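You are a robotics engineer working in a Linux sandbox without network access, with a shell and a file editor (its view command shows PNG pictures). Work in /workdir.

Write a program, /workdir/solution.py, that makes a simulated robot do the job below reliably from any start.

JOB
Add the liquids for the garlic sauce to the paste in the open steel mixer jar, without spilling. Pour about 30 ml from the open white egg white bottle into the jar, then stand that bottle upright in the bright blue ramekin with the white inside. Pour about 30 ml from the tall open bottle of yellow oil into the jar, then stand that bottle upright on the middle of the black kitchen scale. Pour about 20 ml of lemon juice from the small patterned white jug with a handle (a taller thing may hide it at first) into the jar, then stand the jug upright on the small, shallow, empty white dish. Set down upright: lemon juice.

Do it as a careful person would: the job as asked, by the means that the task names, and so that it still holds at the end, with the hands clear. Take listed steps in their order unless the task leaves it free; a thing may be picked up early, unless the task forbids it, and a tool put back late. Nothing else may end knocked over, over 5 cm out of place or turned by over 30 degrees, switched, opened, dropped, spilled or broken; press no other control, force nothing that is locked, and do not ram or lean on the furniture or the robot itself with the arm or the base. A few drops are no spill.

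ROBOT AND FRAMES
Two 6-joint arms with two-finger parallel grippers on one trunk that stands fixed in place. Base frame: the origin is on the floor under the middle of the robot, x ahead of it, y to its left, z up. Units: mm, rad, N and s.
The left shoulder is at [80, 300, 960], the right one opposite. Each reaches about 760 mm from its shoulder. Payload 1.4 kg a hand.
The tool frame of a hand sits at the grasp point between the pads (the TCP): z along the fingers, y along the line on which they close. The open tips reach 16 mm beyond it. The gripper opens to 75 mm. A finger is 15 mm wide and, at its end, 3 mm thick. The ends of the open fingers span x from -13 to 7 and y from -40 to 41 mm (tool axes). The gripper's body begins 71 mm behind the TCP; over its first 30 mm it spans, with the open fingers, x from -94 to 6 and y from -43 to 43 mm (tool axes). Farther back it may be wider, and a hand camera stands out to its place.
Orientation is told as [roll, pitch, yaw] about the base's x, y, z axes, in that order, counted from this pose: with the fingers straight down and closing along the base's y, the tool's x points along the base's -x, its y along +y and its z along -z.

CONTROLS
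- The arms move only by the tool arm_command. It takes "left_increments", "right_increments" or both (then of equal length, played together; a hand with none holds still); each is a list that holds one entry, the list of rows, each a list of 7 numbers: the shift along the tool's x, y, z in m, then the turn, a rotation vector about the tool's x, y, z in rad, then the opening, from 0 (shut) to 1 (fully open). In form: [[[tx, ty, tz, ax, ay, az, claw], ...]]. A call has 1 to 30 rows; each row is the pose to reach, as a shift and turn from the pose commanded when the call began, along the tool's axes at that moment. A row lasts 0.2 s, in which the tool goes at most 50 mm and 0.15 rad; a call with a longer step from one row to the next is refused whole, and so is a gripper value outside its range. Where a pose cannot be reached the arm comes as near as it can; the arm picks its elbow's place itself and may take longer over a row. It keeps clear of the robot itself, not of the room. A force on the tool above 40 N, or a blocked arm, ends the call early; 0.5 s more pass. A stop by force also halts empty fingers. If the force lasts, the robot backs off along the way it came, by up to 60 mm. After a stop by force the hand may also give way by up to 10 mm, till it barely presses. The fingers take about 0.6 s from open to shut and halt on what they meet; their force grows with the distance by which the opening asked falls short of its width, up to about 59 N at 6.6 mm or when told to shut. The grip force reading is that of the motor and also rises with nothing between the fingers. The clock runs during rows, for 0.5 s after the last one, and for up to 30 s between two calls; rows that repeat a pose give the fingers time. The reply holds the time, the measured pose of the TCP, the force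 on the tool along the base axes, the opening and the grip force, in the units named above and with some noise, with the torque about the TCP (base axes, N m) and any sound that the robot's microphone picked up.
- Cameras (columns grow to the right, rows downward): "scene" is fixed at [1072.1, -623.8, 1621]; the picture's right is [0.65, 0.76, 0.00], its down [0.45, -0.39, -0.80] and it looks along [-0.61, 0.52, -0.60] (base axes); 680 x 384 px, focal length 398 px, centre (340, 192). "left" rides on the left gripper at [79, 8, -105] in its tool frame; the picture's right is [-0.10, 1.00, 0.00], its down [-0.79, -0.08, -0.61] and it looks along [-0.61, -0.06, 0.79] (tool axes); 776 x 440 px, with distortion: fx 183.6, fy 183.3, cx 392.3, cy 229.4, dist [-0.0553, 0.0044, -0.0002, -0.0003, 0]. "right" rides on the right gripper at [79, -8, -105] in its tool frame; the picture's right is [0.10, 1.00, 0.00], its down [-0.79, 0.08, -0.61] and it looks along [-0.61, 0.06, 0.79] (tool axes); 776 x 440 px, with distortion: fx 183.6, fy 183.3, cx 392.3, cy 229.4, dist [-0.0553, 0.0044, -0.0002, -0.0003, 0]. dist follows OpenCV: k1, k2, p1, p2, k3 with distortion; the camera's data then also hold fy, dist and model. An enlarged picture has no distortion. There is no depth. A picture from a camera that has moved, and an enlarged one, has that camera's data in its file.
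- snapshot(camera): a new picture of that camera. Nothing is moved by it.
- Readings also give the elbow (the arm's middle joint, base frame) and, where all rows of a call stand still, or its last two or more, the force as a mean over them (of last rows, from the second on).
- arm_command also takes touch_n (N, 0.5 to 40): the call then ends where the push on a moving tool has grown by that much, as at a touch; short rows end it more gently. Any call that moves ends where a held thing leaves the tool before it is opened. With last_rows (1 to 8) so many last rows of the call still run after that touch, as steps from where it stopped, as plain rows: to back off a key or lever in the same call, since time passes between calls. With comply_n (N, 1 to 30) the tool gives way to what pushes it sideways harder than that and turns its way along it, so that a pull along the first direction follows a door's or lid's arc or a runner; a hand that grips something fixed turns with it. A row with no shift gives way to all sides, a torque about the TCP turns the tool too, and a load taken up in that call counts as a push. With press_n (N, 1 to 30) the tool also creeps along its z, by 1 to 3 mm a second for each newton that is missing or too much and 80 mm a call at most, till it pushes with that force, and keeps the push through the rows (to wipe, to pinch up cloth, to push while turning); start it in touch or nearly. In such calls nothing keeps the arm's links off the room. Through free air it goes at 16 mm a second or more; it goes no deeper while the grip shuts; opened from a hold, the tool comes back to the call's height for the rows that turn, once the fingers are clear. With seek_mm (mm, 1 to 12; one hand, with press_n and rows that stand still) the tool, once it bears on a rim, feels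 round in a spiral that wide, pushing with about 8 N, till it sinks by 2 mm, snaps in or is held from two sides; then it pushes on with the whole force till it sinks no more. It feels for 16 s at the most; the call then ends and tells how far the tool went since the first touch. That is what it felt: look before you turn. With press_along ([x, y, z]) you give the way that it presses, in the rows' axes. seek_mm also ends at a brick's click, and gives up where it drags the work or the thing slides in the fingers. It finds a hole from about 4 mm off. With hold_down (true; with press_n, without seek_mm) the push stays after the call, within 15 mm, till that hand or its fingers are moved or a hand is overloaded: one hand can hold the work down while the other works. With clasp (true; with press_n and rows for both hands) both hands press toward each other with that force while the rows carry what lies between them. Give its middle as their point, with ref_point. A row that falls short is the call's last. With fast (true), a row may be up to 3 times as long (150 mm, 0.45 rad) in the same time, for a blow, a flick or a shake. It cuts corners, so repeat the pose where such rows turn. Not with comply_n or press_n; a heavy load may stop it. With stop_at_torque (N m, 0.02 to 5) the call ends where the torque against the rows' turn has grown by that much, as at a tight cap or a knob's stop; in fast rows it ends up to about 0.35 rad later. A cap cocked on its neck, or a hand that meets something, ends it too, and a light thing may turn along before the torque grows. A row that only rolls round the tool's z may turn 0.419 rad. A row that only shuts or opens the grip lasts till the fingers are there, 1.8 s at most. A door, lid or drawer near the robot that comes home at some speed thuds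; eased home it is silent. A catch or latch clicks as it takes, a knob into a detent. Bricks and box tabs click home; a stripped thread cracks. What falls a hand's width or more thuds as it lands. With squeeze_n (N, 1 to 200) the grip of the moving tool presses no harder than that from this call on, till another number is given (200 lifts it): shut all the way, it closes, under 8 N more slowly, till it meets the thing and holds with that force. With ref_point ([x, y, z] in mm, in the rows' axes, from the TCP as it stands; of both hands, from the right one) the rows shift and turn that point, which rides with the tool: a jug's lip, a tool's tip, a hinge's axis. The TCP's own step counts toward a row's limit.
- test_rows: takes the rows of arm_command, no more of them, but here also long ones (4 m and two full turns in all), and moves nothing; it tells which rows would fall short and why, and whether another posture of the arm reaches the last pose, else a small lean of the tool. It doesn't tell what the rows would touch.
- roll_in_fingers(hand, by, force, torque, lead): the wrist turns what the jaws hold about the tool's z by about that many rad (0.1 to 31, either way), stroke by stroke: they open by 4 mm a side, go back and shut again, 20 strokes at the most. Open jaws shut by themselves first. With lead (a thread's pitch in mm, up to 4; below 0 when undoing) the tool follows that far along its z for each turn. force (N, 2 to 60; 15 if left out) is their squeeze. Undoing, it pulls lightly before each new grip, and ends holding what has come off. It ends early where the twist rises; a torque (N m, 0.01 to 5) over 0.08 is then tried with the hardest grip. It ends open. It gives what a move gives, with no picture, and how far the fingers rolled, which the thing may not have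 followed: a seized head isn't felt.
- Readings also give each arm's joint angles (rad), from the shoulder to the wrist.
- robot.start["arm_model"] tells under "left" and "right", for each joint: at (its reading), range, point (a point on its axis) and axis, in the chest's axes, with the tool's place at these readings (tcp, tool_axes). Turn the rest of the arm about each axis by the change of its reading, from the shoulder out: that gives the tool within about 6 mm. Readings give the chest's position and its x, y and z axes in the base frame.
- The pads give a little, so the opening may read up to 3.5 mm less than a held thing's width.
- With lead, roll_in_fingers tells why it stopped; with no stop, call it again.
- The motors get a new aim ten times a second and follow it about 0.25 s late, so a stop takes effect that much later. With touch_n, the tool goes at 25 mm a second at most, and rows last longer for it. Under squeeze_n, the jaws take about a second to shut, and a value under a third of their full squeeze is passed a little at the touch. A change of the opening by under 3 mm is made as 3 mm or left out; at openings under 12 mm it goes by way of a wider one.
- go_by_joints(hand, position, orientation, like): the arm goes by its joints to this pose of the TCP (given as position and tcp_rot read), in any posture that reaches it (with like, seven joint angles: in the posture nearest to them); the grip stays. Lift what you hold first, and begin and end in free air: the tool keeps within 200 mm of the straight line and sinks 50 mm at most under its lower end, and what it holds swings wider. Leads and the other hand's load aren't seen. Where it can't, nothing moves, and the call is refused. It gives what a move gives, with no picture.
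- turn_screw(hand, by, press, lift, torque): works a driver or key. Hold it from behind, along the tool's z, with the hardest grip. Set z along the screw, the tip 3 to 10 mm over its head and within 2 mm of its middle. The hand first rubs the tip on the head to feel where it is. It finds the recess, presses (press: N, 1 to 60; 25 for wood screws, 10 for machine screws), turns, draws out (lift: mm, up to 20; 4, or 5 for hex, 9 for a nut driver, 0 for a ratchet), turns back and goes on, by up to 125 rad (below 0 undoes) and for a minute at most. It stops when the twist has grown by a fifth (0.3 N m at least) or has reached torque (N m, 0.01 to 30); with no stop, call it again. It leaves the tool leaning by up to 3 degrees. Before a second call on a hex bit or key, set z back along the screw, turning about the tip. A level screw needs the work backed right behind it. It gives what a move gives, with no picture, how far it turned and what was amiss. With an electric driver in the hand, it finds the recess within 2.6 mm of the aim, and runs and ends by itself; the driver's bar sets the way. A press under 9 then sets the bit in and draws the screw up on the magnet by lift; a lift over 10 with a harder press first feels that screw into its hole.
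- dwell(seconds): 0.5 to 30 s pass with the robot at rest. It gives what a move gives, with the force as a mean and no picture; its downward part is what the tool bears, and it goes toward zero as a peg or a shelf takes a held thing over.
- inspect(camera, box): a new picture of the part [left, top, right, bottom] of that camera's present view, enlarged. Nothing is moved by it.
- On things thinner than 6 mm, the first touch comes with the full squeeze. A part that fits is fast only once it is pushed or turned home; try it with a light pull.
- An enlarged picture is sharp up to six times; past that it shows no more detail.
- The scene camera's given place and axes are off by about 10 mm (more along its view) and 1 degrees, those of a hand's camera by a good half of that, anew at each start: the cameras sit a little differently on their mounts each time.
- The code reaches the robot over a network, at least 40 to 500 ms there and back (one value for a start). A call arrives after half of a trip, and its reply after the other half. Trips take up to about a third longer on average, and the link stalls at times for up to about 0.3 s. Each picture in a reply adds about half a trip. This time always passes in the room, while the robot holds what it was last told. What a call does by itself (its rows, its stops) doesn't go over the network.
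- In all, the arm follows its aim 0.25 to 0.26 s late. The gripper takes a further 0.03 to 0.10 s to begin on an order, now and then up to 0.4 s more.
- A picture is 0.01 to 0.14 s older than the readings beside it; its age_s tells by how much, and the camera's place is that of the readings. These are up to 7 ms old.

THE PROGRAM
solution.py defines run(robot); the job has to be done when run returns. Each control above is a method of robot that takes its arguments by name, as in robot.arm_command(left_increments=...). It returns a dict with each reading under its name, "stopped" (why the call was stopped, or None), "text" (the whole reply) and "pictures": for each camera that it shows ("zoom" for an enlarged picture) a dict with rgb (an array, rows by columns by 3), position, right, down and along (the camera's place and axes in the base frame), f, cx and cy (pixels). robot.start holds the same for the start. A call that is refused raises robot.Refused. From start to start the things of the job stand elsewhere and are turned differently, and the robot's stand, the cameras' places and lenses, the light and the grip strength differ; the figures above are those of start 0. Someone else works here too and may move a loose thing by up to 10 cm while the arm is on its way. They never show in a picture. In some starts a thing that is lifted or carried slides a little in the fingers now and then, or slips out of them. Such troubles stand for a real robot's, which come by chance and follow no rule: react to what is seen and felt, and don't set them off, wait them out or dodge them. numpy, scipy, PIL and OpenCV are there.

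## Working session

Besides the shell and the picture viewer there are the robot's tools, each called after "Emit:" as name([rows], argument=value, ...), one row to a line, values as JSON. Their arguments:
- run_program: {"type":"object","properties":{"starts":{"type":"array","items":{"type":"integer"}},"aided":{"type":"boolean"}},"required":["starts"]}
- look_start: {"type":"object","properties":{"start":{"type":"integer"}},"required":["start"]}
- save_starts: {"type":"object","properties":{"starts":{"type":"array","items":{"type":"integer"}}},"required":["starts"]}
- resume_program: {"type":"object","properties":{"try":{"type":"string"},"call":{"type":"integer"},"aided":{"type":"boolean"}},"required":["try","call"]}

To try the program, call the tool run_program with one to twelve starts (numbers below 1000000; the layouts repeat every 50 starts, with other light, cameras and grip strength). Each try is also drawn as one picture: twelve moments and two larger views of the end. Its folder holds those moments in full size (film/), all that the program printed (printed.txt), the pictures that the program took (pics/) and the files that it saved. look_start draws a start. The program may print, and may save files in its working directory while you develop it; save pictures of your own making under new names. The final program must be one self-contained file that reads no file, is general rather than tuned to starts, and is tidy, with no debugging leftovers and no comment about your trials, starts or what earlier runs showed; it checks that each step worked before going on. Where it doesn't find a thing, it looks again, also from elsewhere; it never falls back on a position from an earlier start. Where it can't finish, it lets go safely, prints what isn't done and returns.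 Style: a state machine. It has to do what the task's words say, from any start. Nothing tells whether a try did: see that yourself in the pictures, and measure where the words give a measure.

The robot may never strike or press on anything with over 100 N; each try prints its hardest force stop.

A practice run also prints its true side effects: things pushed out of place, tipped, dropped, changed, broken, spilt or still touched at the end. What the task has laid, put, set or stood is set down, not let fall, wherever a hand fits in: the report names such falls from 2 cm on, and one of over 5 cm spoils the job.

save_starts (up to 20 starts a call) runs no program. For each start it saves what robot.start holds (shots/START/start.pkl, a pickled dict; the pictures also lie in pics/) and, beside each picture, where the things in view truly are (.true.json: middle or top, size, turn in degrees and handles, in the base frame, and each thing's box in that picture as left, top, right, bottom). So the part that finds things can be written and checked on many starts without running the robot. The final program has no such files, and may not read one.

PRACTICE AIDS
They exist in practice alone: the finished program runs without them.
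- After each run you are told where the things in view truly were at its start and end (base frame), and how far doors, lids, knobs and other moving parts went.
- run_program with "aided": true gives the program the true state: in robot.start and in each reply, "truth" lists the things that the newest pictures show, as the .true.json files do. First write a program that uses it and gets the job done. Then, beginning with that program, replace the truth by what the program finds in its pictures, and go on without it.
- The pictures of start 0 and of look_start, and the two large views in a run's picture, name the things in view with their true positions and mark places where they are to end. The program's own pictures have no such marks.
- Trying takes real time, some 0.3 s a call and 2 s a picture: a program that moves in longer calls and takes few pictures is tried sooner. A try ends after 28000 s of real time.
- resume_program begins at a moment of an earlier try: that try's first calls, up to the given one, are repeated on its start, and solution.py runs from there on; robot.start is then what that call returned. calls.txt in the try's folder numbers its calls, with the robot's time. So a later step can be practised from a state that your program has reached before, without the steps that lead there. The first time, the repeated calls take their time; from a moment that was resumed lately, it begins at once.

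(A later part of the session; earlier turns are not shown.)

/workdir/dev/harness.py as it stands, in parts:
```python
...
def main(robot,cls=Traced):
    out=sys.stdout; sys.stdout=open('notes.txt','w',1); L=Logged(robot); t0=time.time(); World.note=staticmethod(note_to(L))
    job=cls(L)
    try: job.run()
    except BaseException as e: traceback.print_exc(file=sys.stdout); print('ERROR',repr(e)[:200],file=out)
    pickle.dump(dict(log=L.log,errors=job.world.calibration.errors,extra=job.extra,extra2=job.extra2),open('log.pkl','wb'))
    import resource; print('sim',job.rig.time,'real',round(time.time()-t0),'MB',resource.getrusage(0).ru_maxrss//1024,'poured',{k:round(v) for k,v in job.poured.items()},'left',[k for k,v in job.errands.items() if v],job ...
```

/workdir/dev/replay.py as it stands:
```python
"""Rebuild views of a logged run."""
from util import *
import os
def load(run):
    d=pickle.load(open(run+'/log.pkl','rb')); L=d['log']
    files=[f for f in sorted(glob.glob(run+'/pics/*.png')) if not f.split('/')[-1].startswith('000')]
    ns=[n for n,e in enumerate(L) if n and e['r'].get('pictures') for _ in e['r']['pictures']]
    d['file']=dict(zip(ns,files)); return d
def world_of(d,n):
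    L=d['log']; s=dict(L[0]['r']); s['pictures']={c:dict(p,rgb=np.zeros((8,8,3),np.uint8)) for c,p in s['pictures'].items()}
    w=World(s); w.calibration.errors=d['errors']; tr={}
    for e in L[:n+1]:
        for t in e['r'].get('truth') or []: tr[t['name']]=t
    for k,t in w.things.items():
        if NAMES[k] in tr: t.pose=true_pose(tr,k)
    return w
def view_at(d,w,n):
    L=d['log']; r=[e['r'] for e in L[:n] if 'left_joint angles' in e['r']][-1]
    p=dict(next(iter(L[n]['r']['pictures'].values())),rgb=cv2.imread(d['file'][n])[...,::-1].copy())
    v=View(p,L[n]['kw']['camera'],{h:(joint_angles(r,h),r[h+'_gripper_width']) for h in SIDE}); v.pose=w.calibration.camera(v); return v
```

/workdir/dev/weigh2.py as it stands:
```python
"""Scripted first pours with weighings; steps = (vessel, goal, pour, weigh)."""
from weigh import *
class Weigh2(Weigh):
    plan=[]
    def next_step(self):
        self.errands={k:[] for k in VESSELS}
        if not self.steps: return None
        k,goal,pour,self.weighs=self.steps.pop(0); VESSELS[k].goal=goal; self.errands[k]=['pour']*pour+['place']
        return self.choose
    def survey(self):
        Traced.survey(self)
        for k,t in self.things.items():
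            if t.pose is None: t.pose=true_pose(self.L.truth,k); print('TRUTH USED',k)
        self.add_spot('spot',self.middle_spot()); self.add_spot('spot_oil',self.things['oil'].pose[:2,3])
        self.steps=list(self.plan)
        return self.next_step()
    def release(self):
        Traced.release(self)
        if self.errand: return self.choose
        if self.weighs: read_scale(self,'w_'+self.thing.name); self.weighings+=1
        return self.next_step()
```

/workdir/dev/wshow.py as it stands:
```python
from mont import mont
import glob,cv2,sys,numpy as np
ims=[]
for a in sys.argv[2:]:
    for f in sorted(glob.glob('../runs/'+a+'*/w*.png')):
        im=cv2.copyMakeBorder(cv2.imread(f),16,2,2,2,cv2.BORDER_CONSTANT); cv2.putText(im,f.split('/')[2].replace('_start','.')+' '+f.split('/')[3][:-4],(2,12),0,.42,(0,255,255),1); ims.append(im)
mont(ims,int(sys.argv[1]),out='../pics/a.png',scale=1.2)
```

View /workdir/pics/a.png

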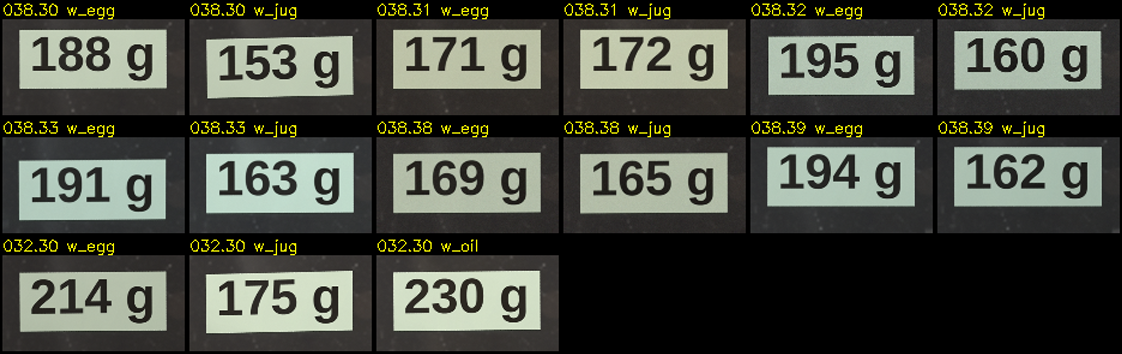

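```bash
cd /workdir/dev; cat t_fit4.py t_feat2.py; cat ../src/70_pour.py | sed -n '/^class Dose/,$p'; python3 calls.py 038_start39 63,65,66,67,68 3 0.8
```

```text
import sys; sys.path.insert(0,'/workdir/dev')
import os; os.environ['OMP_NUM_THREADS']=os.environ['OPENBLAS_NUM_THREADS']='1'
from util import *
from weighed import TRUE
from scipy.optimize import minimize
import multiprocessing as mp
D={f[20:-4]:pickle.load(open(f,'rb')) for f in sorted(glob.glob('/workdir/cache/feat_*.pkl'))}
TS=np.arange(100,30,-.25); CAP={k:capacity(SHAPES[k],VESSELS[k],TS) for k in VESSELS}
def run(P,x,true=None,trace=None):
    k=P['name']; T=TS; C=CAP[k]*x['bulk']; F=P['frames']
    j=next(i for i,a in enumerate(F) if (a['y'] or 0)>0.05 and a['tilt']>{'egg':65,'oil':78,'jug':56}[k]); i0=max(j-5,1); on=np.interp(-F[j]['tilt'],-T,C); F=F[i0-1:]
    fill,sp,sc=np.ix_(on+np.linspace(-25,45,100)*(0.6 if k=='jug' else 1.0),np.linspace(0,1,5),np.linspace(-2,2,7))
    b=-0.5*(0*sp+sc**2)+0*fill; b=b-np.log(np.exp(b).sum()); sp=x['early']*sp; sc=np.exp(x['ssc']*sc)*x['width']
    S=dict(p=0*fill*sp,t=F[0]['t'],f=0*fill*sp); H=[(F[0]['t'],F[0]['tilt'])]; last=F[0]['t']
    def until(t1):
        if t1<=S['t']: return S['f']
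        ts=np.linspace(S['t'],t1,2+int((t1-S['t'])/0.15)); dt=ts[1]-ts[0]
        for tilt in np.interp(ts[1:]-x['delay'],*np.array(H).T):
            raw=fill-S['p']-np.interp(-tilt,-T,C); over=np.maximum(raw,0)
            fl=(over/x['lag'])**x['power']+x['drip']*np.clip((raw+sp)/2,0,1)*np.exp(-S['p']/x['first'])
            S['f']=S['f']+(fl-S['f'])*(1-math.exp(-dt/x['inertia'])); S['p']=S['p']+S['f']*dt
        S['t']=t1; return S['f']
    for f in F[1:]:
        if f['t']!=last: H+=[(f['began']+0.25,H[-1][1]),(f['t']-0.2,f['tilt'])]; last=f['t']
        q=until(f['at'])
        if f['y'] is None: continue
        noticed=0.02+(0.98-x['miss'])*(1-np.exp(-q/x['faint']))
        if f['y']<x['least']: b=b+np.log(1-noticed)
        else:
            e=np.log(f['y']/(sc*(q+x['eps'])**x['growth']))/x['sigma']; b=b+np.log(noticed)-3*np.log1p(e**2/5)-np.log(x['sigma'])-0.97
    B=P['back']
    if B: H+=[(B['began']+0.25,H[-1][1]),(B['t']-0.2,B['tilt'])]; until(B['t']+1)
    else: until(S['t']+1)
    poured=S['p']; w=np.exp(b-b.max()); m=(w*poured).sum()/w.sum(); sd=math.sqrt(max((w*poured**2).sum()/w.sum()-m*m,0))
    if true is not None: b=b-0.5*((poured-true)/1.5)**2
    return np.log(np.exp(b-b.max()).sum())+b.max(),m,sd
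def base(name):
    L=VESSELS[name].liquid
    return dict({k:getattr(L,k) for k in('bulk','lag','delay','early','drip','faint','width','growth')},power=1,sigma=.45,miss=.05,eps=.08,first=5.5,ssc=.22,inertia=.01,least=.005 if name=='oil' else .015)
def keys(name): return [k for k,P in D.items() if P['name']==name and sum((a['y'] or 0)>.05 for a in P['frames'])>2]
def report(name,x):
    print(name,{k:round(v,2) for k,v in x.items()}); tot=0; E=[]
    for key in keys(name):
        l,m,sd=run(D[key],x,TRUE.get(key)); tot+=l; print(f'  {key[:3]}.{key[9:]} {TRUE.get(key,"")} {m:.1f}+-{sd:.1f}',end=';')
        if key in TRUE: E.append(math.log(m/TRUE[key]))
    print('\n   ll',round(tot,1),'bias %.3f sd %.3f'%(np.mean(E),np.std(E)),flush=True)
def cost(a):
    name,x=a; return -sum(run(D[k],x,TRUE.get(k))[0] for k in keys(name))
def fitted(name,x0,free,it=20):
    def xs(z): return {**x0,**{k:x0[k]*math.exp(v) for k,v in zip(free,z)}}
    sig=np.array([0.08 if k=='bulk' else 0.6 for k in free])
    with mp.Pool(2) as pool:
        def f(z):
            Z=z+np.r_[np.zeros((1,len(z))),2e-3*np.eye(len(z))]; c=np.array(pool.map(cost,[(name,xs(v)) for v in Z]))+0.5*((Z/sig)**2).sum(1)
            return c[0],(c[1:]-c[0])/2e-3
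        return xs(minimize(f,np.zeros(len(free)),jac=True,method='L-BFGS-B',options=dict(maxiter=it)).x)
if __name__=='__main__':
    name=sys.argv[1]; x0={**base(name),**eval('dict(%s)'%sys.argv[2])}; report(name,x0)
    if len(sys.argv)>3: report(name,fitted(name,x0,sys.argv[3].split(',')))
"""per-frame features of all logged pours -> cache/feat_<run>_<k>.pkl"""
from t_gauge import *
import multiprocessing as mp
def one(r):
    for k,p in enumerate(pours(r)):
        if p['name'] not in NAMES_ or not p['shots'] or 'age' not in p['shots'][0]: continue
        g=Gauge(view_of(p['d'],p['g']),p['g']['jar'],p['g']['lip'],VESSELS[p['name']].liquid); F=[]
        for e in p['shots']:
            try: w=g.width(view_of(p['d'],e),e['parts'])
            except Failed: w=None
            m=g.shown[1] if w is not None else np.zeros((1,1))
            F.append(dict(y=w,rows=g.rows,cells=np.argwhere(m>0).astype(np.int16),dark=m[m>0]>.5,clear=(g.free&g.mouth)[:,100:140].all(1),at=e.get('at',e['t']+min(.4*e['pause'],.6)-e['age']),**{a:e[a] for a in('tilt','t','began','pause','age','n')}))
        pickle.dump(dict(name=p['name'],frames=F,top=g.corner[1],g={a:p['g'].get(a) for a in('t','tilt','camera')},back=p['back']),open(f'/workdir/cache/feat_{r[8:]}_{k}.pkl','wb'))
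NAMES_=sys.argv[1].split(',')
if __name__=='__main__':
    R=[r for a in sys.argv[2:] for r in sorted(glob.glob('../runs/'+a+'*')) if os.path.exists(r+'/log.pkl')]
    with mp.Pool(2) as P: P.map(one,R,1)
class Dose:
    """Reckons what has run out, weighing guesses at the filling, at how early it drips and at the gauge's scale."""

    def __init__(self, shape, vessel, now, tilt):
        self.liquid, self.time = vessel.liquid, now
        self.tilts = np.arange(100, 30, -0.25)
        self.keeps = self.liquid.bulk * capacity(shape, vessel, self.tilts)
        filling, early, scale = np.ix_(np.linspace(-5, 4, 600), np.linspace(0, 1, 5), np.linspace(-2, 2, 7))
        self.filling, self.early = self.liquid.filling * (1 + 0.2 * filling), self.liquid.early * early
        self.scale = self.liquid.width * np.exp(self.liquid.doubt * scale)
        self.poured = self.flow = 0 * filling * early
        self.belief = self.poured - 5 * np.log1p(filling ** 2 / 9) - 0.5 * scale ** 2
        self.history = [(now, tilt)]
        self.gauged, self.gauged_at, self.surplus = 0.0, now, 0.0

    def run_until(self, now):
        now = max(now, self.time)
        times = np.linspace(self.time, now, 2 + int((now - self.time) / 0.1))
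        for tilt in np.interp(times[1:] - self.liquid.delay, *np.array(self.history).T):
            over = self.filling - self.poured - np.interp(-tilt, -self.tilts, self.keeps)
            drops = self.liquid.drip * np.clip((over + self.early) / 2, 0, 1) * np.exp(-self.poured / 5.5)
            self.flow = np.maximum(over, 0) / self.liquid.lag + drops
            self.poured = self.poured + self.flow * (times[1] - times[0])
        self.time = now

    def see(self, width):
        """Weigh in a measured width. Drops may be missed, and now and then something else is taken for one."""
        noticed = 0.02 + 0.93 * (1 - np.exp(-self.flow / self.liquid.faint))
        if width < 0.009:
            self.belief = self.belief + np.log(1 - noticed)
        else:
            error = np.log(width / (self.scale * (self.flow + 0.08) ** self.liquid.growth)) / 0.45
            self.belief = self.belief + np.log(noticed) - 3 * np.log1p(error ** 2 / 5)
        self.gauged += (self.time - self.gauged_at) * (width / self.liquid.width) ** (1 / self.liquid.growth)
        self.gauged_at, expected = self.time, self.mean(self.poured)
        self.surplus = self.liquid.trust * np.clip(self.gauged - expected, -0.4 * expected, 0.6 * expected)

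    def weights(self):
        weights = np.exp(self.belief - self.belief.max()).sum(2, keepdims=True)
        return weights / weights.sum()

    def mean(self, values):
        return float((self.weights() * values).sum())

    @property
    def amount(self):
        return self.mean(self.poured) + self.surplus

    def time_to(self, amount):
        """How long it takes at the present tilt till this much has run out."""
        share = (amount - self.amount) / (self.mean(self.flow) * self.liquid.lag + 0.01)
        return -self.liquid.lag * math.log(max(1 - share, 0.01))

    def tilt_for(self, over):
        """The tilt at which this many ml stand over the lip, if the vessel is as full as it well may be."""
        left = (self.filling - self.poured).ravel()
        order = np.argsort(left)
        most = np.interp(0.985, np.cumsum(self.weights().ravel()[order]), left[order])
        return np.interp(most - over, self.keeps, self.tilts)
```

```bash
cd /workdir; cat > solution.py <<'E'
import sys; sys.path.insert(0,'/workdir/dev')
from weigh2 import *
Weigh2.plan=[('oil','dish',0,0),('jug','scale',0,1),('jug','spot_oil',0,0),('egg','spot',0,0),('egg','scale',0,1)]
def run(robot): main(robot,Weigh2)
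E
ls -la pics/*.png | tail; (cd dev; nohup python3 t_feat2.py egg 038 > /tmp/feat.txt 2>&1 &)
```

```text
-rw-r--r-- 1 agent agent 1439180 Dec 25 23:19 pics/a.png
-rw-r--r-- 1 agent agent  515262 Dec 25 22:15 pics/b.png
-rw-r--r-- 1 agent agent 2619291 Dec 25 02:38 pics/m0.png
-rw-r--r-- 1 agent agent 2486192 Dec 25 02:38 pics/m12.png
-rw-r--r-- 1 agent agent 2572463 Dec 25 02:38 pics/m18.png
-rw-r--r-- 1 agent agent 2708251 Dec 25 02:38 pics/m24.png
-rw-r--r-- 1 agent agent 2355576 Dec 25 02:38 pics/m6.png
```

Emit:
run_program(starts=[38,39], aided=true)

```text
start 38: the program ran to its end; ended at 382 s after 210 calls; force stops 0; side effects: oil bottle tipped; spilled 144 ml or g; something was spilt; picture: runs/039_start38/film.png
truly, at the start (base frame, mm): egg white bottle middle [590.0, 126.0, 969.0], turned 14.0 degrees; steel mixer jar middle [520.0, -19.0, 986.0], turned -2.0 degrees; ramekin middle [507.0, 257.0, 923.0], turned 144.0 degrees; oil bottle middle [530.0, -190.0, 1009.0], turned -90.0 degrees; kitchen scale pan top [498.0, -350.0, 918.0], turned -90.0 degrees; lemon juice jug middle [646.0, -204.0, 940.0], turned -103.0 degrees; dip dish middle [439.0, -169.0, 913.0], turned 88.0 degrees; kitchen scale tare button middle [394.0, -405.0, 919.0], slid to -0.0 (shut 0.0, open 2.0); egg white bottle cap middle [450.0, 350.0, 908.0], turned -90.0 degrees; kitchen scale middle [480.0, -350.0, 909.0], turned -90.0 degrees; lid clip middle [410.0, 591.0, 918.0], turned to 0.0 degrees (shut 0.0, open 95.0); lid clip middle [536.0, 534.0, 918.0], turned to 0.0 degrees (shut 0.0, open 95.0); domed lid middle [490.0, 600.0, 950.0], turned -90.0 degrees; small feed cap middle [490.0, 600.0, 1004.0], turned -90.0 degrees; top drawer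 middle [589.0, -58.0, 779.0], slid to 0.0 (shut 0.0, open 475.0); salt pot middle [650.0, -515.0, 920.0], turned -90.0 degrees
truly, at the end (base frame, mm): egg white bottle middle [499.0, -350.0, 987.0], turned -50.0 degrees; steel mixer jar middle [520.0, -19.0, 986.0], turned -2.0 degrees; ramekin middle [507.0, 257.0, 923.0], turned 144.0 degrees; kitchen scale pan top [498.0, -350.0, 918.0], turned -90.0 degrees; lemon juice jug middle [526.0, -202.0, 940.0], turned -153.0 degrees; dip dish middle [439.0, -172.0, 913.0], turned 86.0 degrees; kitchen scale tare button middle [394.0, -405.0, 919.0], slid to -0.0 (shut 0.0, open 2.0); kitchen scale middle [480.0, -350.0, 909.0], turned -90.0 degrees; egg white bottle cap middle [450.0, 350.0, 908.0], turned -90.0 degrees; small feed cap middle [490.0, 600.0, 1004.0], turned -90.0 degrees; lid clip middle [410.0, 591.0, 918.0], turned to 0.0 degrees (shut 0.0, open 95.0); lid clip middle [536.0, 534.0, 918.0], turned to 0.0 degrees (shut 0.0, open 95.0); domed lid middle [490.0, 600.0, 950.0], turned -90.0 degrees; salt pot middle [650.0, -515.0, 920.0], turned -90.0 degrees; speed dial middle [662.0, 103.0, 970.0], turned to 0.0 degrees (shut 0.0, open 120.0)
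truly, parts that move: kitchen scale tare button slides from 0 (shut) to 2 (open) mm: -0 at the start, -0 to -0 on the way, -0 at the end; lid clip turns from 0 (shut) to 95 (open) degrees: 0 at the start, 0 to 0 on the way, 0 at the end; lid clip turns from 0 (shut) to 95 (open) degrees: 0 at the start, 0 to 0 on the way, 0 at the end; top drawer slides from 0 (shut) to 475 (open) mm: 0 at the start, 0 to 0 on the way, 0 at the end; speed dial turns from 0 (shut) to 120 (open) degrees: 0 at the start, 0 to 0 on the way, 0 at the end; whipping rotor turns from 0 (shut) to 360 (open) degrees: -0 at the start, -0 to -0 on the way, -0 at the end; drive coupler turns from 0 (shut) to 360 (open) degrees: -0 at the start, -0 to -0 on the way, -0 at the end; lid clip turns from 0 (shut) to 95 (open) degrees: 0 at the start, 0 to 0 on the way, 0 at the end
sim 380.8 real 2421 MB 952 poured {'egg': 0, 'oil': 0, 'jug': 0} left [] []

start 39: the program ran to its end; ended at 377 s after 218 calls; force stops 0; side effects: none; picture: runs/039_start39/film.png
truly, at the start (base frame, mm): egg white bottle middle [470.0, 56.0, 969.0], turned -73.0 degrees; steel mixer jar middle [554.0, -120.0, 986.0], turned -180.0 degrees; ramekin middle [563.0, 254.0, 923.0], turned -147.0 degrees; oil bottle middle [542.0, -303.0, 1009.0], turned 19.0 degrees; kitchen scale pan top [498.0, -450.0, 918.0], turned -90.0 degrees; lemon juice jug middle [647.0, -340.0, 940.0], turned 104.0 degrees; dip dish middle [428.0, -267.0, 913.0], turned -89.0 degrees; egg white bottle cap middle [450.0, 250.0, 908.0], turned -90.0 degrees; lid clip middle [410.0, 491.0, 918.0], turned to 0.0 degrees (shut 0.0, open 95.0); kitchen scale tare button middle [394.0, -505.0, 919.0], slid to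 -0.0 (shut 0.0, open 2.0); kitchen scale middle [480.0, -450.0, 909.0], turned -90.0 degrees; lid clip middle [536.0, 434.0, 918.0], turned to 0.0 degrees (shut 0.0, open 95.0); domed lid middle [490.0, 500.0, 950.0], turned -90.0 degrees; small feed cap middle [490.0, 500.0, 1004.0], turned -90.0 degrees; top drawer middle [589.0, -158.0, 779.0], slid to 0.0 (shut 0.0, open 475.0); second drawer middle [589.0, -158.0, 635.0], slid to 0.0 (shut 0.0, open 475.0)
truly, at the end (base frame, mm): egg white bottle middle [470.0, 56.0, 969.0], turned -73.0 degrees; steel mixer jar middle [554.0, -120.0, 986.0], turned -180.0 degrees; ramekin middle [563.0, 254.0, 923.0], turned -147.0 degrees; oil bottle middle [426.0, -267.0, 1017.0], turned 9.0 degrees; kitchen scale pan top [498.0, -450.0, 918.0], turned -90.0 degrees; lemon juice jug middle [503.0, -456.0, 958.0], turned 24.0 degrees; dip dish middle [428.0, -267.0, 913.0], turned -89.0 degrees; small feed cap middle [490.0, 500.0, 1004.0], turned -90.0 degrees; egg white bottle cap middle [450.0, 250.0, 908.0], turned -90.0 degrees; domed lid middle [490.0, 500.0, 950.0], turned -90.0 degrees; lid clip middle [536.0, 434.0, 918.0], turned to 0.0 degrees (shut 0.0, open 95.0)
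truly, parts that move: lid clip turns from 0 (shut) to 95 (open) degrees: 0 at the start, 0 to 0 on the way, 0 at the end; kitchen scale tare button slides from 0 (shut) to 2 (open) mm: -0 at the start, -0 to -0 on the way, -0 at the end; lid clip turns from 0 (shut) to 95 (open) degrees: 0 at the start, 0 to 0 on the way, 0 at the end; top drawer slides from 0 (shut) to 475 (open) mm: 0 at the start, 0 to 0 on the way, 0 at the end; second drawer slides from 0 (shut) to 475 (open) mm: 0 at the start, 0 to 0 on the way, 0 at the end; speed dial turns from 0 (shut) to 120 (open) degrees: 0 at the start, 0 to 0 on the way, 0 at the end; drive coupler turns from 0 (shut) to 360 (open) degrees: -0 at the start, -0 to -0 on the way, -0 at the end; overload reset button slides from 0 (shut) to 3 (open) mm: -0 at the start, -0 to -0 on the way, -0 at the end
sim 377.0 real 1697 MB 562 poured {'egg': 0, 'oil': 0, 'jug': 0} left ['jug'] ['110 lift: stopped in row 8 (right hand): the held thing left the tool; the comma', '118 approach: the jug is not where it was', '161 search: not found: jug', '171 search: no free way for the right hand', '181 search: no free way for the right hand', '191 search: no free way for the right hand', '194 recover: a pose was out of reach', '197 recover: a pose was out of reach', '200 recover: a pose was out of reach', '203 recover: a pose was out of reach', '206 recover: a pose was out of reach', '209 recover: a pose was out of reach', '212 recover: a pose was out of reach', '215 recover: a pose was out of reach', '218 recover: a pose was out of reach']
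```

```bash
cd /workdir; cp final_v2.py solution.py; cat /tmp/feat.txt; ls -la pics/a.png pics/b.png; cd dev; cat calls.py; python3 wshow.py 4 039; cp ../pics/a.png ../pics/w.png; python3 calls.py 038_start39 63,65,66,67,68 3 0.8
```

```text
-rw-r--r-- 1 agent agent 1439180 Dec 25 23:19 pics/a.png
-rw-r--r-- 1 agent agent  515262 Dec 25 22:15 pics/b.png
from replay import *
import sys
d=load('../runs/'+sys.argv[1]); ims=[]
crop=eval(sys.argv[5]) if len(sys.argv)>5 else None
for n in eval('['+sys.argv[2]+']'):
    f=d['file'][n]; im=cv2.imread(f)
    if crop and im.shape[1]==776 and 'zoom' not in f: im=im[crop[1]:crop[3],crop[0]:crop[2]]
    if 'zoom' not in f and 'scene' not in f: im=im[::-1,::-1].copy()
    cv2.putText(im,str(n),(3,16),0,0.6,(0,255,255),2); ims.append(im)
mont(ims,int(sys.argv[3]),out='../pics/a.png',scale=float(sys.argv[4]))
```

View /workdir/pics/w.png

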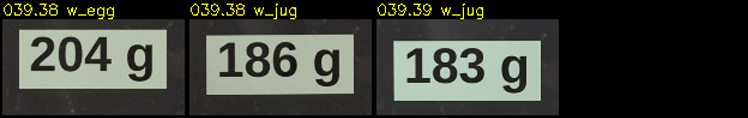

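View /workdir/pics/a.png

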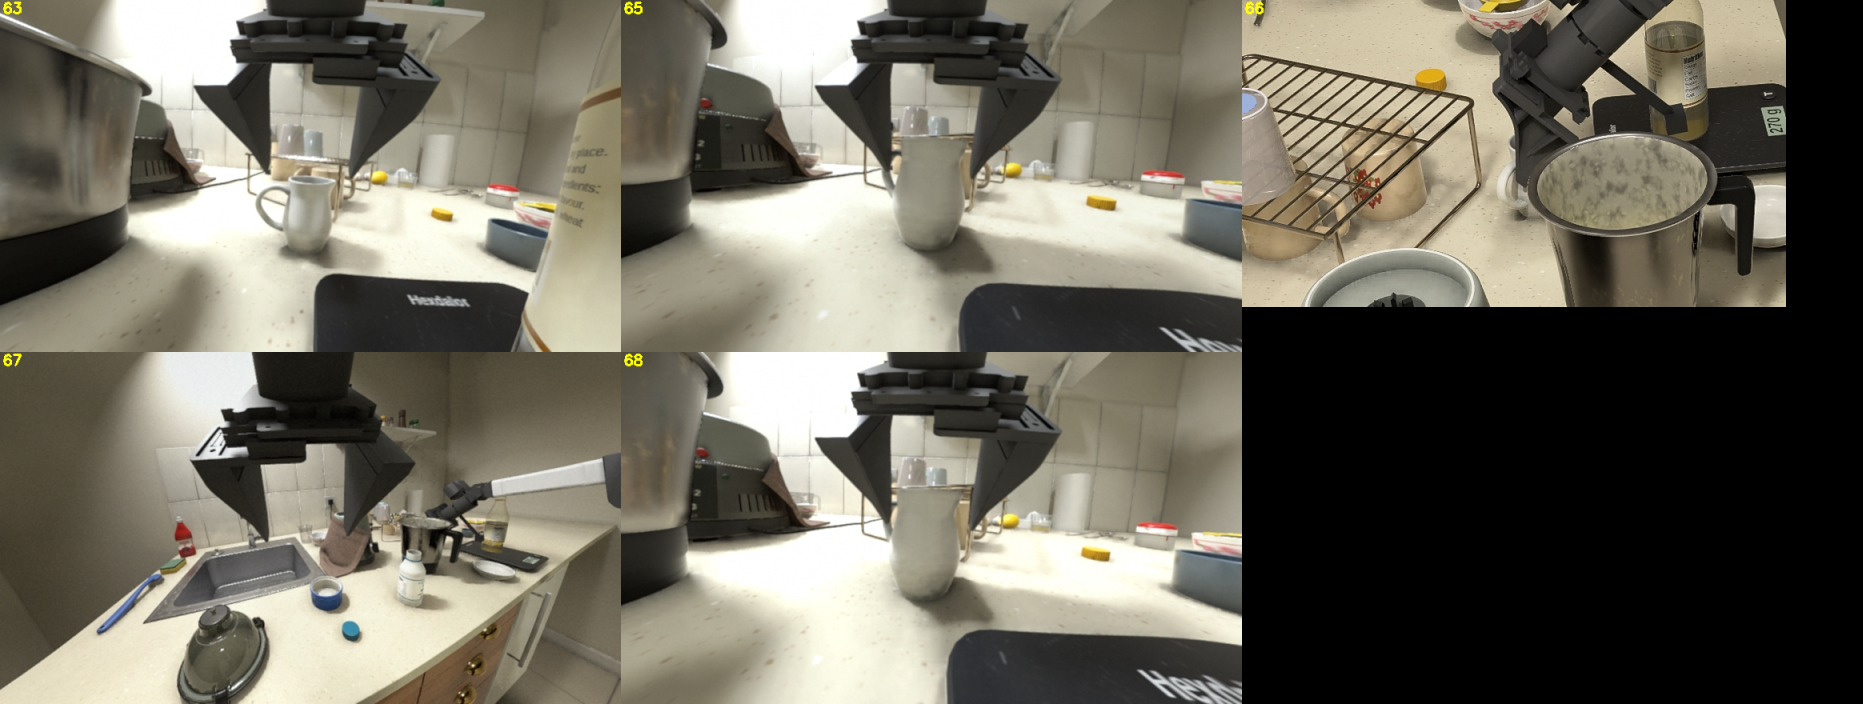

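```bash
cd /workdir; cmp solution.py final_v2.py && echo v2; grep -v "sight" runs/039_start38/notes.txt | sed -n 8,75p; echo =======; sed -n '/^11[0-9] /,$p' runs/039_start39/notes.txt | head -70
```

```text
v2
 20 find jug 1.56 [0.55 0.41 0.49 0.64 0.63 0.32 0.47 0.25 0.46]
 20 STATE choose 24.80
   vs truth: shift [ 7.9 -0.3] egg[0.  1.4] oil[ 0.7 -0.3] jug[0.2 0. ]0d jar[-0.1  1. ]-1d ramekin[0.2 1.5] dish[-0.5 -2.2] scale[-0.7 -1.9]0d missing []
 20 STATE approach 24.80
 20 grip 22.00 right 12.88 90 25
 25 STATE reach_in 60.60
 33 STATE close 70.20
 34 closed 59.70
 35 first 0.44 0.58 [-4.5  1.4 -0.7  0.9  2.9 -0. ]
 35 STATE lift 72.10
 37 held 0.38 0.62 0.65 [ 4.7 -1.7  0.7 -1.4 -2.8 -0. ] 2.71 59.70
 37 SLID [-0.3 -3.  87.5]
 37 STATE choose 75.30
 37 STATE carry_to_goal 75.30
 38 held 0.61 0.61 0.64 [-0. -0.  0. -0.  0.  0.] 2.71 59.70
 43 STATE set_down 87.30
 44 held 0.60 0.61 0.62 [-0.5  0.9  0.1  0.7  0.2 -0. ] 2.68 59.70
 49 over [ 0.5 -0.1  6.8  0.2 -0.1 -0.1]
 51 down [ 2.9 -0.2  4.5  0.4 -1.4 -0.1] [0.2 0.5 0.2 0.8 0.  0.1]
 51 STATE release 97.90
 54 STATE choose 102.50
 54 STATE approach 102.50
 55 grip 13.30 right 60.46 64 35
 60 stays jug 0.34 [0.69 0.39] [0.55 1.00]
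 63 STATE reach_in 114.50
 71 STATE close 124.40
 72 closed 51.50
 73 first 0.41 0.95 [ 0.8 -0.2  0.7 -0.5 -0.   0.3]
 73 STATE lift 126.30
 75 held 0.51 0.50 0.96 [-0.4 -0.8 -0.7  0.2 -0.3  0. ] 2.16 51.50
 75 STATE choose 129.30
 75 STATE carry_to_goal 129.30
 76 held 0.50 0.48 0.96 [-0.5 -0.8 -0.8  0.2 -0.2  0. ] 2.16 51.50
 81 stays scale 0.72 [0.88 0.75] [0.74 0.59]
 86 STATE set_down 156.10
 87 held 0.57 0.57 0.96 [-1.2  0.1 -0.9 -0.1 -0.3  0. ] 1.77 51.50
 91 over [ 0.4 -1.4  7.1 -0.2  0.1 -0.3]
 93 down [ 2.2 -0.5  3.6 -0.  -0.9 -0.1] [ 0.1  0.4  0.6 -0.1  0.  -0.1]
 93 STATE release 165.30
 99 STATE choose 171.50
 99 STATE approach 171.50
100 grip 4.69 right -7.09 65 23
103 STATE reach_in 180.60
111 stays jug -0.02 [0.41] [0.85]
111 find jug -0.12 [0.10 0.34]
111 STATE close 186.20
112 closed 48.50
116 stays jug -0.02 [0.38] [0.83]
116 find jug -0.13 [0.06 0.34]
116 first 0.43 0.83 [ 1.5 -1.  -0.1  0.  -1.1  0.2]
116 STATE lift 198.70
118 held 0.40 0.42 0.98 [ 1.1 -0.2  0.5 -0.3 -0.8  0. ] 1.76 48.50
118 STATE choose 233.30
118 STATE carry_to_goal 233.30
119 held 0.42 0.44 0.95 [ 2.2 -0.6  1.2 -0.5 -0.5  0. ] 1.76 48.50
122 STATE set_down 245.60
123 held 0.42 0.45 0.95 [ 2.1  0.2  0.9 -0.2 -0.9  0. ] 1.33 48.50
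130 over [-0.2  1.1  4.8 -0.   0.2  0.1]
132 down [-0.3  1.2  2.2  0.2 -0.7  0.1] [-0.2  0.7 -0.1  0.2 -0.1 -0. ]
132 STATE release 257.80
135 STATE choose 261.90
135 STATE approach 261.90
137 grip 23.48 left -22.83 79 20
142 STATE reach_in 274.30
150 STATE close 283.50
151 closed 54.80
152 first 0.51 0.92 [-1.8  2.8 -0.6  1.4  1.7  0. ]
152 STATE lift 285.30
=======
110 STATE recover 170.90
112 STATE choose 174.80
112 STATE approach 174.80
113 grip 17.08 right -19.04 64 43
115 sight jug 0.17 0.74 [-11.4  -7.9   2.1   0.1  -0.   -5.1]
118 stays jug -0.38 [0.13 0.07 0.18] [0.81 0.30 0.74]
118 find jug -0.15 [0.05 0.35 0.28]
approach: the jug is not where it was
118 STATE recover 180.30
120 STATE choose 185.70
120 STATE search 185.70
127 find jug -0.18 [0.20 0.25 0.21]
131 find jug -0.07 [0.32 0.29 0.19]
135 find jug -0.07 [0.32 0.29 0.19]
139 find jug -0.01 [0.15 0.17 0.35 0.33 0.35 0.38]
143 find jug -0.14 [0.32 0.29 0.19 0.24 0.26]
147 find jug -0.04 [0.35 0.28 0.24 0.26]
150 find jug -0.04 [0.35 0.28 0.24 0.26]
153 find jug -0.29 [0.33 0.26 0.25 0.27 0.24 0.26]
157 find jug -0.39 [0.22 0.19 0.29 0.23 0.23 0.23 0.21 0.20 0.29]
161 find jug -0.39 [0.15 0.17 0.30 0.27 0.24 0.26 0.25 0.29]
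search: not found: jug
161 STATE recover 273.80
163 STATE choose 279.30
163 STATE search 279.30
170 find jug 0.03 [0.35 0.29]
search: no free way for the right hand
171 STATE recover 291.60
173 STATE choose 298.20
173 STATE search 298.20
180 find jug 0.02 [0.31 0.29]
search: no free way for the right hand
181 STATE recover 310.60
183 STATE choose 317.70
183 STATE search 317.70
190 find jug 0.01 [0.33 0.28]
search: no free way for the right hand
191 STATE recover 331.00
193    REACH right hand out of reach, approached as f row 8 (row 8: joint 6 at its end (1 is at the shoulder); short by 4.0 mm and 0.035 rad)
recover: a pose was out of reach
196    REACH right hand out of reach, approached as f row 4 (row 4: joint 6 at its end (1 is at the shoulder); short by 2.0 mm and 0.052 rad)
recover: a pose was out of reach
199    REACH right hand out of reach, approached as f row 5 (row 5: joint 6 at its end (1 is at the shoulder); short by 3.0 mm and 0.052 rad)
recover: a pose was out of reach
202    REACH right hand out of reach, approached as f row 6 (row 6: joint 5, 6 at its end (1 is at the shoulder); short by 2.0 mm and 0.07 rad)
recover: a pose was out of reach
205    REACH right hand out of reach, approached as f row 9 (row 9: joint 5, 6 at its end (1 is at the shoulder); short by 2.0 mm and 0.07 rad)
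recover: a pose was out of reach
208    REACH right hand out of reach, approached as f row 15 (row 15: joint 4, 5 at its end (1 is at the shoulder); short by 6.0 mm and 0.105 ra
recover: a pose was out of reach
211    REACH right hand out of reach, approached as f row 4 (row 4: joint 4, 5 at its end (1 is at the shoulder); short by 4.0 mm and 0.052 rad)
recover: a pose was out of reach
214    REACH right hand out of reach, approached as f row 5 (row 5: joint 4, 5 at its end (1 is at the shoulder); short by 7.0 mm and 0.105 rad)
recover: a pose was out of reach
217    REACH right hand out of reach, approached as f row 5 (row 5: joint 4, 5 at its end (1 is at the shoulder); short by 8.0 mm and 0.105 rad)
recover: a pose was out of reach
Not done: place the lemon juice jug
```

View /workdir/runs/039_start38/film.png

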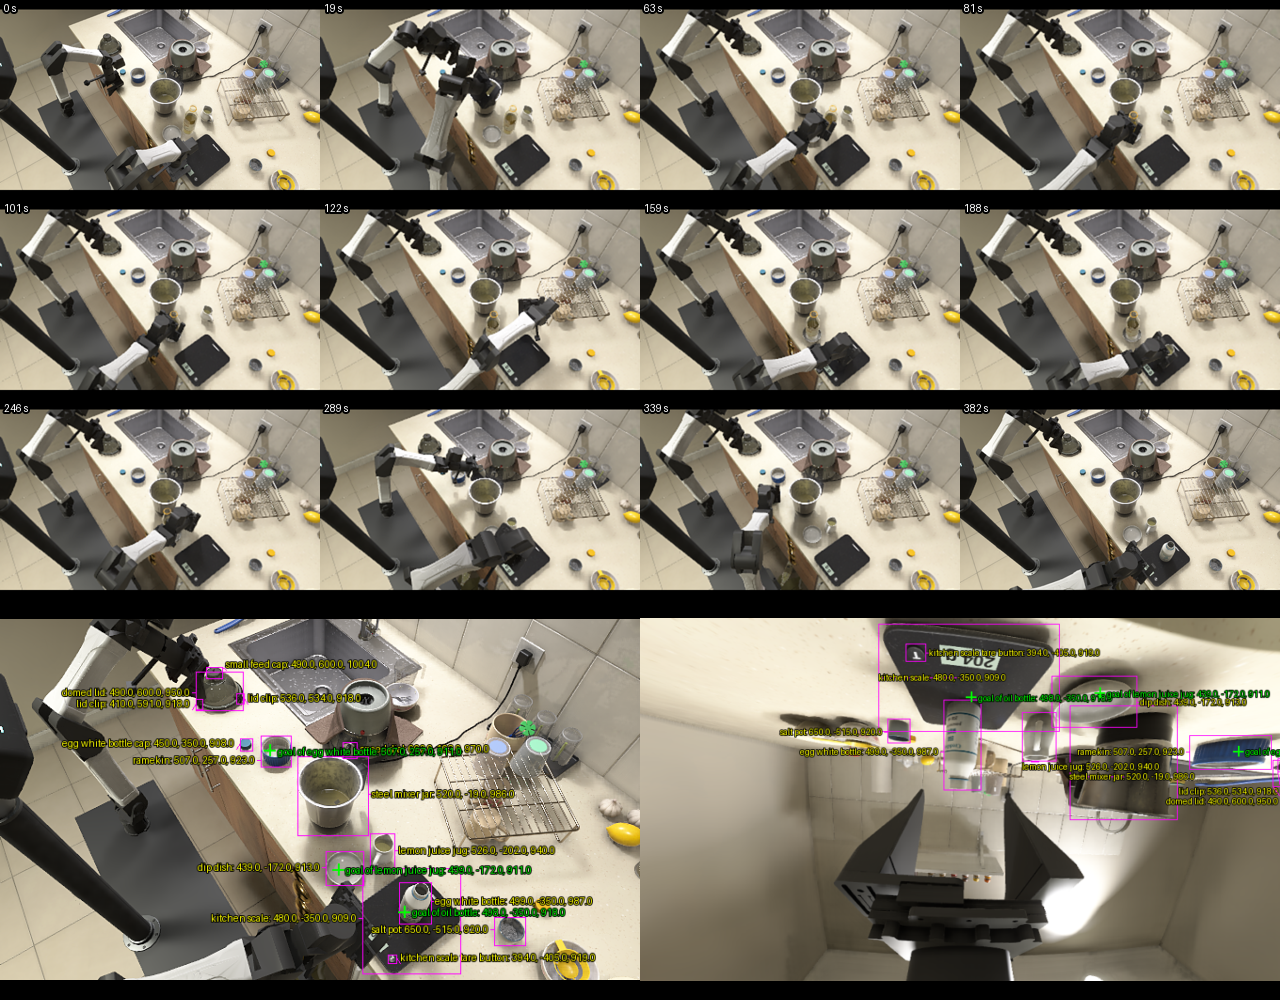

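```bash
cd /workdir; cat src/50_rig.py; sed -n '/^class World/,$p' src/40_world.py
```

```text
# ---------------------------------------------------------------- moving the arms and taking pictures

ROW_TIME = 0.2
MM_PER_STEP = np.array([1, 1, 1, 200, 200, 200])    # how far the hand's parts go for a shift or turn of the tool
JOINT_FRICTION = np.array([0.24, 0.28, 0.4, 0.42, 0.39, 0.3]) * DEG
JOINT_STIFFNESS = np.array([45, 45, 110, 10, 10, 11]) * 1000.0
COMMAND_RANGE = JOINT_RANGE + [0.012, -0.012] + np.outer(np.arange(6) == 2, [FOREARM_BEND + 0.05, 0])
BRISK, STEADY, SLOW, CREEP = (200.0, 0.62), (140.0, 0.5), (50.0, 0.25), (50.0, 0.1)


class Failed(Exception):
    """A step did not work."""


def densely(poses):
    """A path through these poses in small steps."""
    legs = [between(A, B, 2 + int(np.abs(difference(B, A) * MM_PER_STEP).max() / 15))
            for A, B in zip(poses, poses[1:])]
    return np.concatenate([legs[0][:1]] + [leg[1:] for leg in legs])


def timed(path, pace):
    """The poses along a path, one for each row, easing in and out."""
    steps = difference(path[1:], path[:-1])
    durations = np.maximum(*(np.linalg.norm(part, axis=1) / speed for part, speed in zip(np.hsplit(steps, 2), pace))) + 1e-6
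    ends = np.cumsum(durations)
    count = math.ceil(ends[-1] / ROW_TIME)
    count += min(count - 1, 2)
    rates = np.minimum(np.minimum(np.arange(1, count + 1), np.arange(count, 0, -1)), 3)
    times = np.cumsum(rates) / rates.sum() * ends[-1]
    k = np.minimum(np.searchsorted(ends, times), len(steps) - 1)
    return nudged(path[k], steps[k] * (1 + (times - ends[k]) / durations[k])[:, None])


class Arm:
    """One arm: its readings, what it holds, and what its soft joints need on top of a wanted posture."""

    def __init__(self, hand, calibration, readings):
        self.hand, self.calibration = hand, calibration
        self.read(readings)
        self.command, self.opening = forward(hand, self.q), FULL_OPENING
        self.last_way, self.bias = np.zeros(6), np.zeros(6)
        self.held, self.in_hand, self.weight = None, np.eye(4), 0.0

    def read(self, readings):
        self.q, self.width = joint_angles(readings, self.hand), readings[self.hand + '_gripper_width']

    @property
    def tool(self):
        return self.calibration.tool(self.hand, self.q)

    def joints(self, T):
        return self.calibration.joints(self.hand, T)

    def parts(self):
        return self.calibration.arm_parts(self.hand, self.q, self.width)

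    def sag(self, q):
        """How far each joint gives under one newton at the middle of the held thing."""
        middle = apply(self.in_hand, [0, 0, 0.38 * self.held.shape.height]) if self.held else np.zeros(3)
        height = apply(forward(self.hand, q[..., None, :] + 1e-3 * np.r_[np.zeros((1, 6)), np.eye(6)]), middle)[..., 2]
        return (height[..., 1:] - height[..., :1]) / 1e-3 / JOINT_STIFFNESS

    def commands(self, poses, weight):
        """The poses to command so that the tool goes through the given ones, its load changing to weight at the start."""
        q = self.joints(densely([self.tool, *poses]))[0]
        ways = [self.last_way]
        for step in np.diff(q, axis=0):
            ways.append(np.clip(ways[-1] + step / (0.1 * DEG), -1, 1))
        self.last_way, self.weight = ways[-1], weight
        wanted = np.clip(q + JOINT_FRICTION * ways + weight * self.sag(q) + self.bias, *COMMAND_RANGE.T)
        return np.concatenate([self.command[None], forward(self.hand, wanted)])

    def swing_to(self, q):
        """The poses on the way to a posture if each joint turns evenly."""
        return list(self.calibration.tool(self.hand, np.linspace(self.q, q, 12)[1:]))

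    def learn(self):
        """Put down what the joints lack of their command to the load first, and the rest to a bias."""
        lack = inverse(self.hand, self.command)[0] - self.q - JOINT_FRICTION * self.last_way
        sag = self.sag(self.q)
        if self.weight > 0:
            self.weight = max(0.1, lack @ sag / (sag @ sag))
        self.bias = lack - self.weight * sag


class Rig:
    """The robot: moves, grips and pictures."""

    def __init__(self, robot):
        self.robot, self.time = robot, robot.start['t']
        self.began = self.pause = 0.0
        self.world = World(robot.start)
        self.arms = {hand: Arm(hand, self.world.calibration, robot.start) for hand in SIDE}

    def other(self, arm):
        return next(other for other in self.arms.values() if other is not arm)

    def play(self, rows):
        """Command a list of poses for each of one or both arms."""
        length = max(map(len, rows.values()))
        for first in range(0, length, 30):
            call = {}
            for arm, poses in rows.items():
                poses = poses[np.minimum(np.arange(first, min(first + 30, length)), len(poses) - 1)]
                steps = inv(arm.command) @ poses
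                claw = np.full(len(poses), arm.opening / FULL_OPENING)
                call[arm.hand + '_increments'] = [np.c_[steps[:, :3, 3] / 1000, turn_of(steps[:, :3, :3]), claw].tolist()]
                arm.command = poses[-1]
            before, duration = self.time, ROW_TIME * len(poses) + 0.5
            self.take(self.robot.arm_command(**call), rows)
            self.began, self.pause = self.time - duration, self.time - duration - before

    def read(self, reply):
        self.time = reply['t']
        for arm in self.arms.values():
            arm.read(reply)
            if arm.held:
                arm.held.pose = arm.tool @ arm.in_hand

    def take(self, reply, moved):
        self.read(reply)
        short = any(arm.hand + ' hand out of reach' in reply['text'] for arm in moved)
        if reply['stopped'] or short:
            for arm in moved:
                self.stay(arm)
            raise Failed(reply['stopped'] or 'a pose was out of reach')

    def stay(self, arm):
        """A call that ends early leaves the commanded pose unknown: command one that keeps the arm where it is."""
        arm.weight, arm.bias = arm.weight * (arm.width > 10), np.zeros(6)
        q = arm.q + arm.weight * arm.sag(arm.q)
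        T = arm.command = forward(arm.hand, q)
        angles = Rotation.from_matrix(T[:3, :3] * [-1, 1, -1]).as_euler('xyz')
        try:
            self.read(self.robot.go_by_joints(hand=arm.hand, position=T[:3, 3].tolist(), orientation=angles.tolist(),
                                              like=np.insert(q, 2, 0).tolist()))
        except self.robot.Refused:
            arm.command = forward(arm.hand, arm.q)

    def move(self, arm, poses, pace=STEADY, weight=None):
        self.move_all({arm: poses}, pace, weight)

    def move_all(self, paths, pace=BRISK, weight=None):
        self.play({arm: timed(arm.commands(poses, arm.weight if weight is None else weight), pace) for arm, poses in paths.items()})
        for arm in paths:
            arm.learn()

    def nudge(self, arm, start, goal, pace):
        """Move on by the step between two poses, leaving the allowances for load and friction as they are."""
        q = inverse(arm.hand, arm.command)[0] + arm.joints(goal)[0] - arm.joints(start)[0]
        self.play({arm: timed(np.array([arm.command, forward(arm.hand, np.clip(q, *COMMAND_RANGE.T))]), pace)})

    def settle(self, arm, T, within=2.0):
        for _ in range(3):
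            if np.linalg.norm(difference(arm.tool, T) * [1, 1, 1, 120, 120, 120]) < within:
                break
            self.move(arm, [T], SLOW)

    def grip(self, arm, opening):
        arm.opening = opening
        self.play({arm: np.array([arm.command] * 4)})

    def view(self, picture, camera):
        view = View(picture, camera, {hand: (arm.q, arm.width) for hand, arm in self.arms.items()})
        view.pose = self.world.calibration.camera(view)
        return view

    def picture(self, camera):
        return self.view(self.robot.snapshot(camera=camera)['pictures'][camera], camera)

    def enlarged(self, wide, pixels):
        """A new, enlarged picture of the part of a wide view that has these pixels."""
        low = np.clip(pixels.min(0), 0, wide.size - 20)
        high = np.clip(pixels.max(0), low + 19, wide.size - 1)
        reply = self.robot.inspect(camera=wide.camera, box=[*map(float, low), *map(float, high)])
        return self.view(reply['pictures']['zoom'], wide.camera)


class World:
    """The things found so far, and the means to find them."""

    def __init__(self, start):
        self.calibration = Calibration(start)
        self.things = {name: Thing(name) for name in SHAPES}

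    def others(self, *but):
        return [thing for thing in self.things.values() if thing.pose is not None and thing not in but]

    def screen(self, views, thing):
        """Note what may hide a thing in these views. Round things count from their near side."""
        parts = [(part, min(other.shape.radius, 35)) for other in self.others(thing) for part in other.parts()]
        for view in views:
            view.screen([part + near * unit(view.eye - part) for part, near in parts] + self.calibration.robot_parts(view))

    def candidates(self, thing, views, allowed, blur):
        spread = (ROUGHLY if blur > 1 else CLOSELY) + (0 if thing.shape.round else TURNING)
        for starts in likely_poses(views, thing.shape, allowed, blur, 5):
            matches = [fit(view, thing.shape, start, spread, turned_part=not thing.shape.round) for view, start in zip(views, starts)]
            yield [match for match in matches if match.seen > 0.25]

    def find(self, thing, views, blur=1, near=None, least=0.55):
        """Search the counter, or the part of it near a place, for a thing."""
        self.screen(views, thing)
        allowed = np.ones(WORKTOP.shape[:2], bool) if near is None else np.linalg.norm(WORKTOP - near, axis=2) < 135
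        for other in self.others(thing):
            if other.pose[2, 3] < COUNTER + 25:
                allowed &= np.linalg.norm(WORKTOP[..., :2] - other.pose[:2, 3], axis=2) > 0.7 * (other.shape.span + thing.shape.span)
        matches = max(self.candidates(thing, views, allowed, blur), key=lambda matches: evidence(thing.shape, matches))
        self.note('find', thing.name, evidence(thing.shape, matches), [match.score for match in matches])
        if evidence(thing.shape, matches) < least or max(match.score for match in matches) < SURE:
            return False
        thing.settle([match for match in matches if match.score > LIKELY])
        return True

    def note(self, *words):  # dev
        pass  # dev

    def spot(self, thing, view, spread=NEARBY, reach=10):
        """Fit a thing in one view, close to where it is thought to be."""
        self.screen([view], thing)
        return fit(view, thing.shape, thing.pose, spread + thing.shape.turnable * TURNING, reach)

    def stays(self, thing, views):
        """Whether a thing is where it was, as far as these views tell. If they show it nearby, it is put there."""
        matches = [match for match in (self.spot(thing, view) for view in views) if match.seen > 0.25]
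        self.note('stays', thing.name, evidence(thing.shape, matches), [match.score for match in matches], [match.seen for match in matches])
        if sum((match.score - SURE) * match.seen for match in matches) >= 0:
            return True
        before = thing.pose[:3, 3]
        if not self.find(thing, views, near=before, least=max(0.22, evidence(thing.shape, matches) + 0.1)):
            return any(match.score > LIKELY for match in matches)
        self.refine(thing, views)
        return np.linalg.norm(thing.pose[:2, 3] - before[:2]) < 10

    def refine(self, thing, views):
        """Fit a found thing anew, with its turn."""
        self.screen(views, thing)
        start, shape = thing.pose, thing.shape
        if shape.turnable:
            angles = np.arange(0, 360, 6 if shape.round else 180) * DEG
            centres = {match.view: match.pose[:3, 3] for match in thing.matches}
            support = sum(turn_support(view, shape, pose(start[:3, :3], centres.get(view, start[:3, 3])), angles) for view in views)
            start = start @ pose(rot(Z, angles[np.argmax(support)]))
        matches = [fit(view, shape, start, CLOSELY + shape.turnable * TURNING, 7) for view in views]
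        matches = [match for match in matches if match.seen > 0.25 and match.score > LIKELY]
        if matches:
            thing.settle(matches)
```

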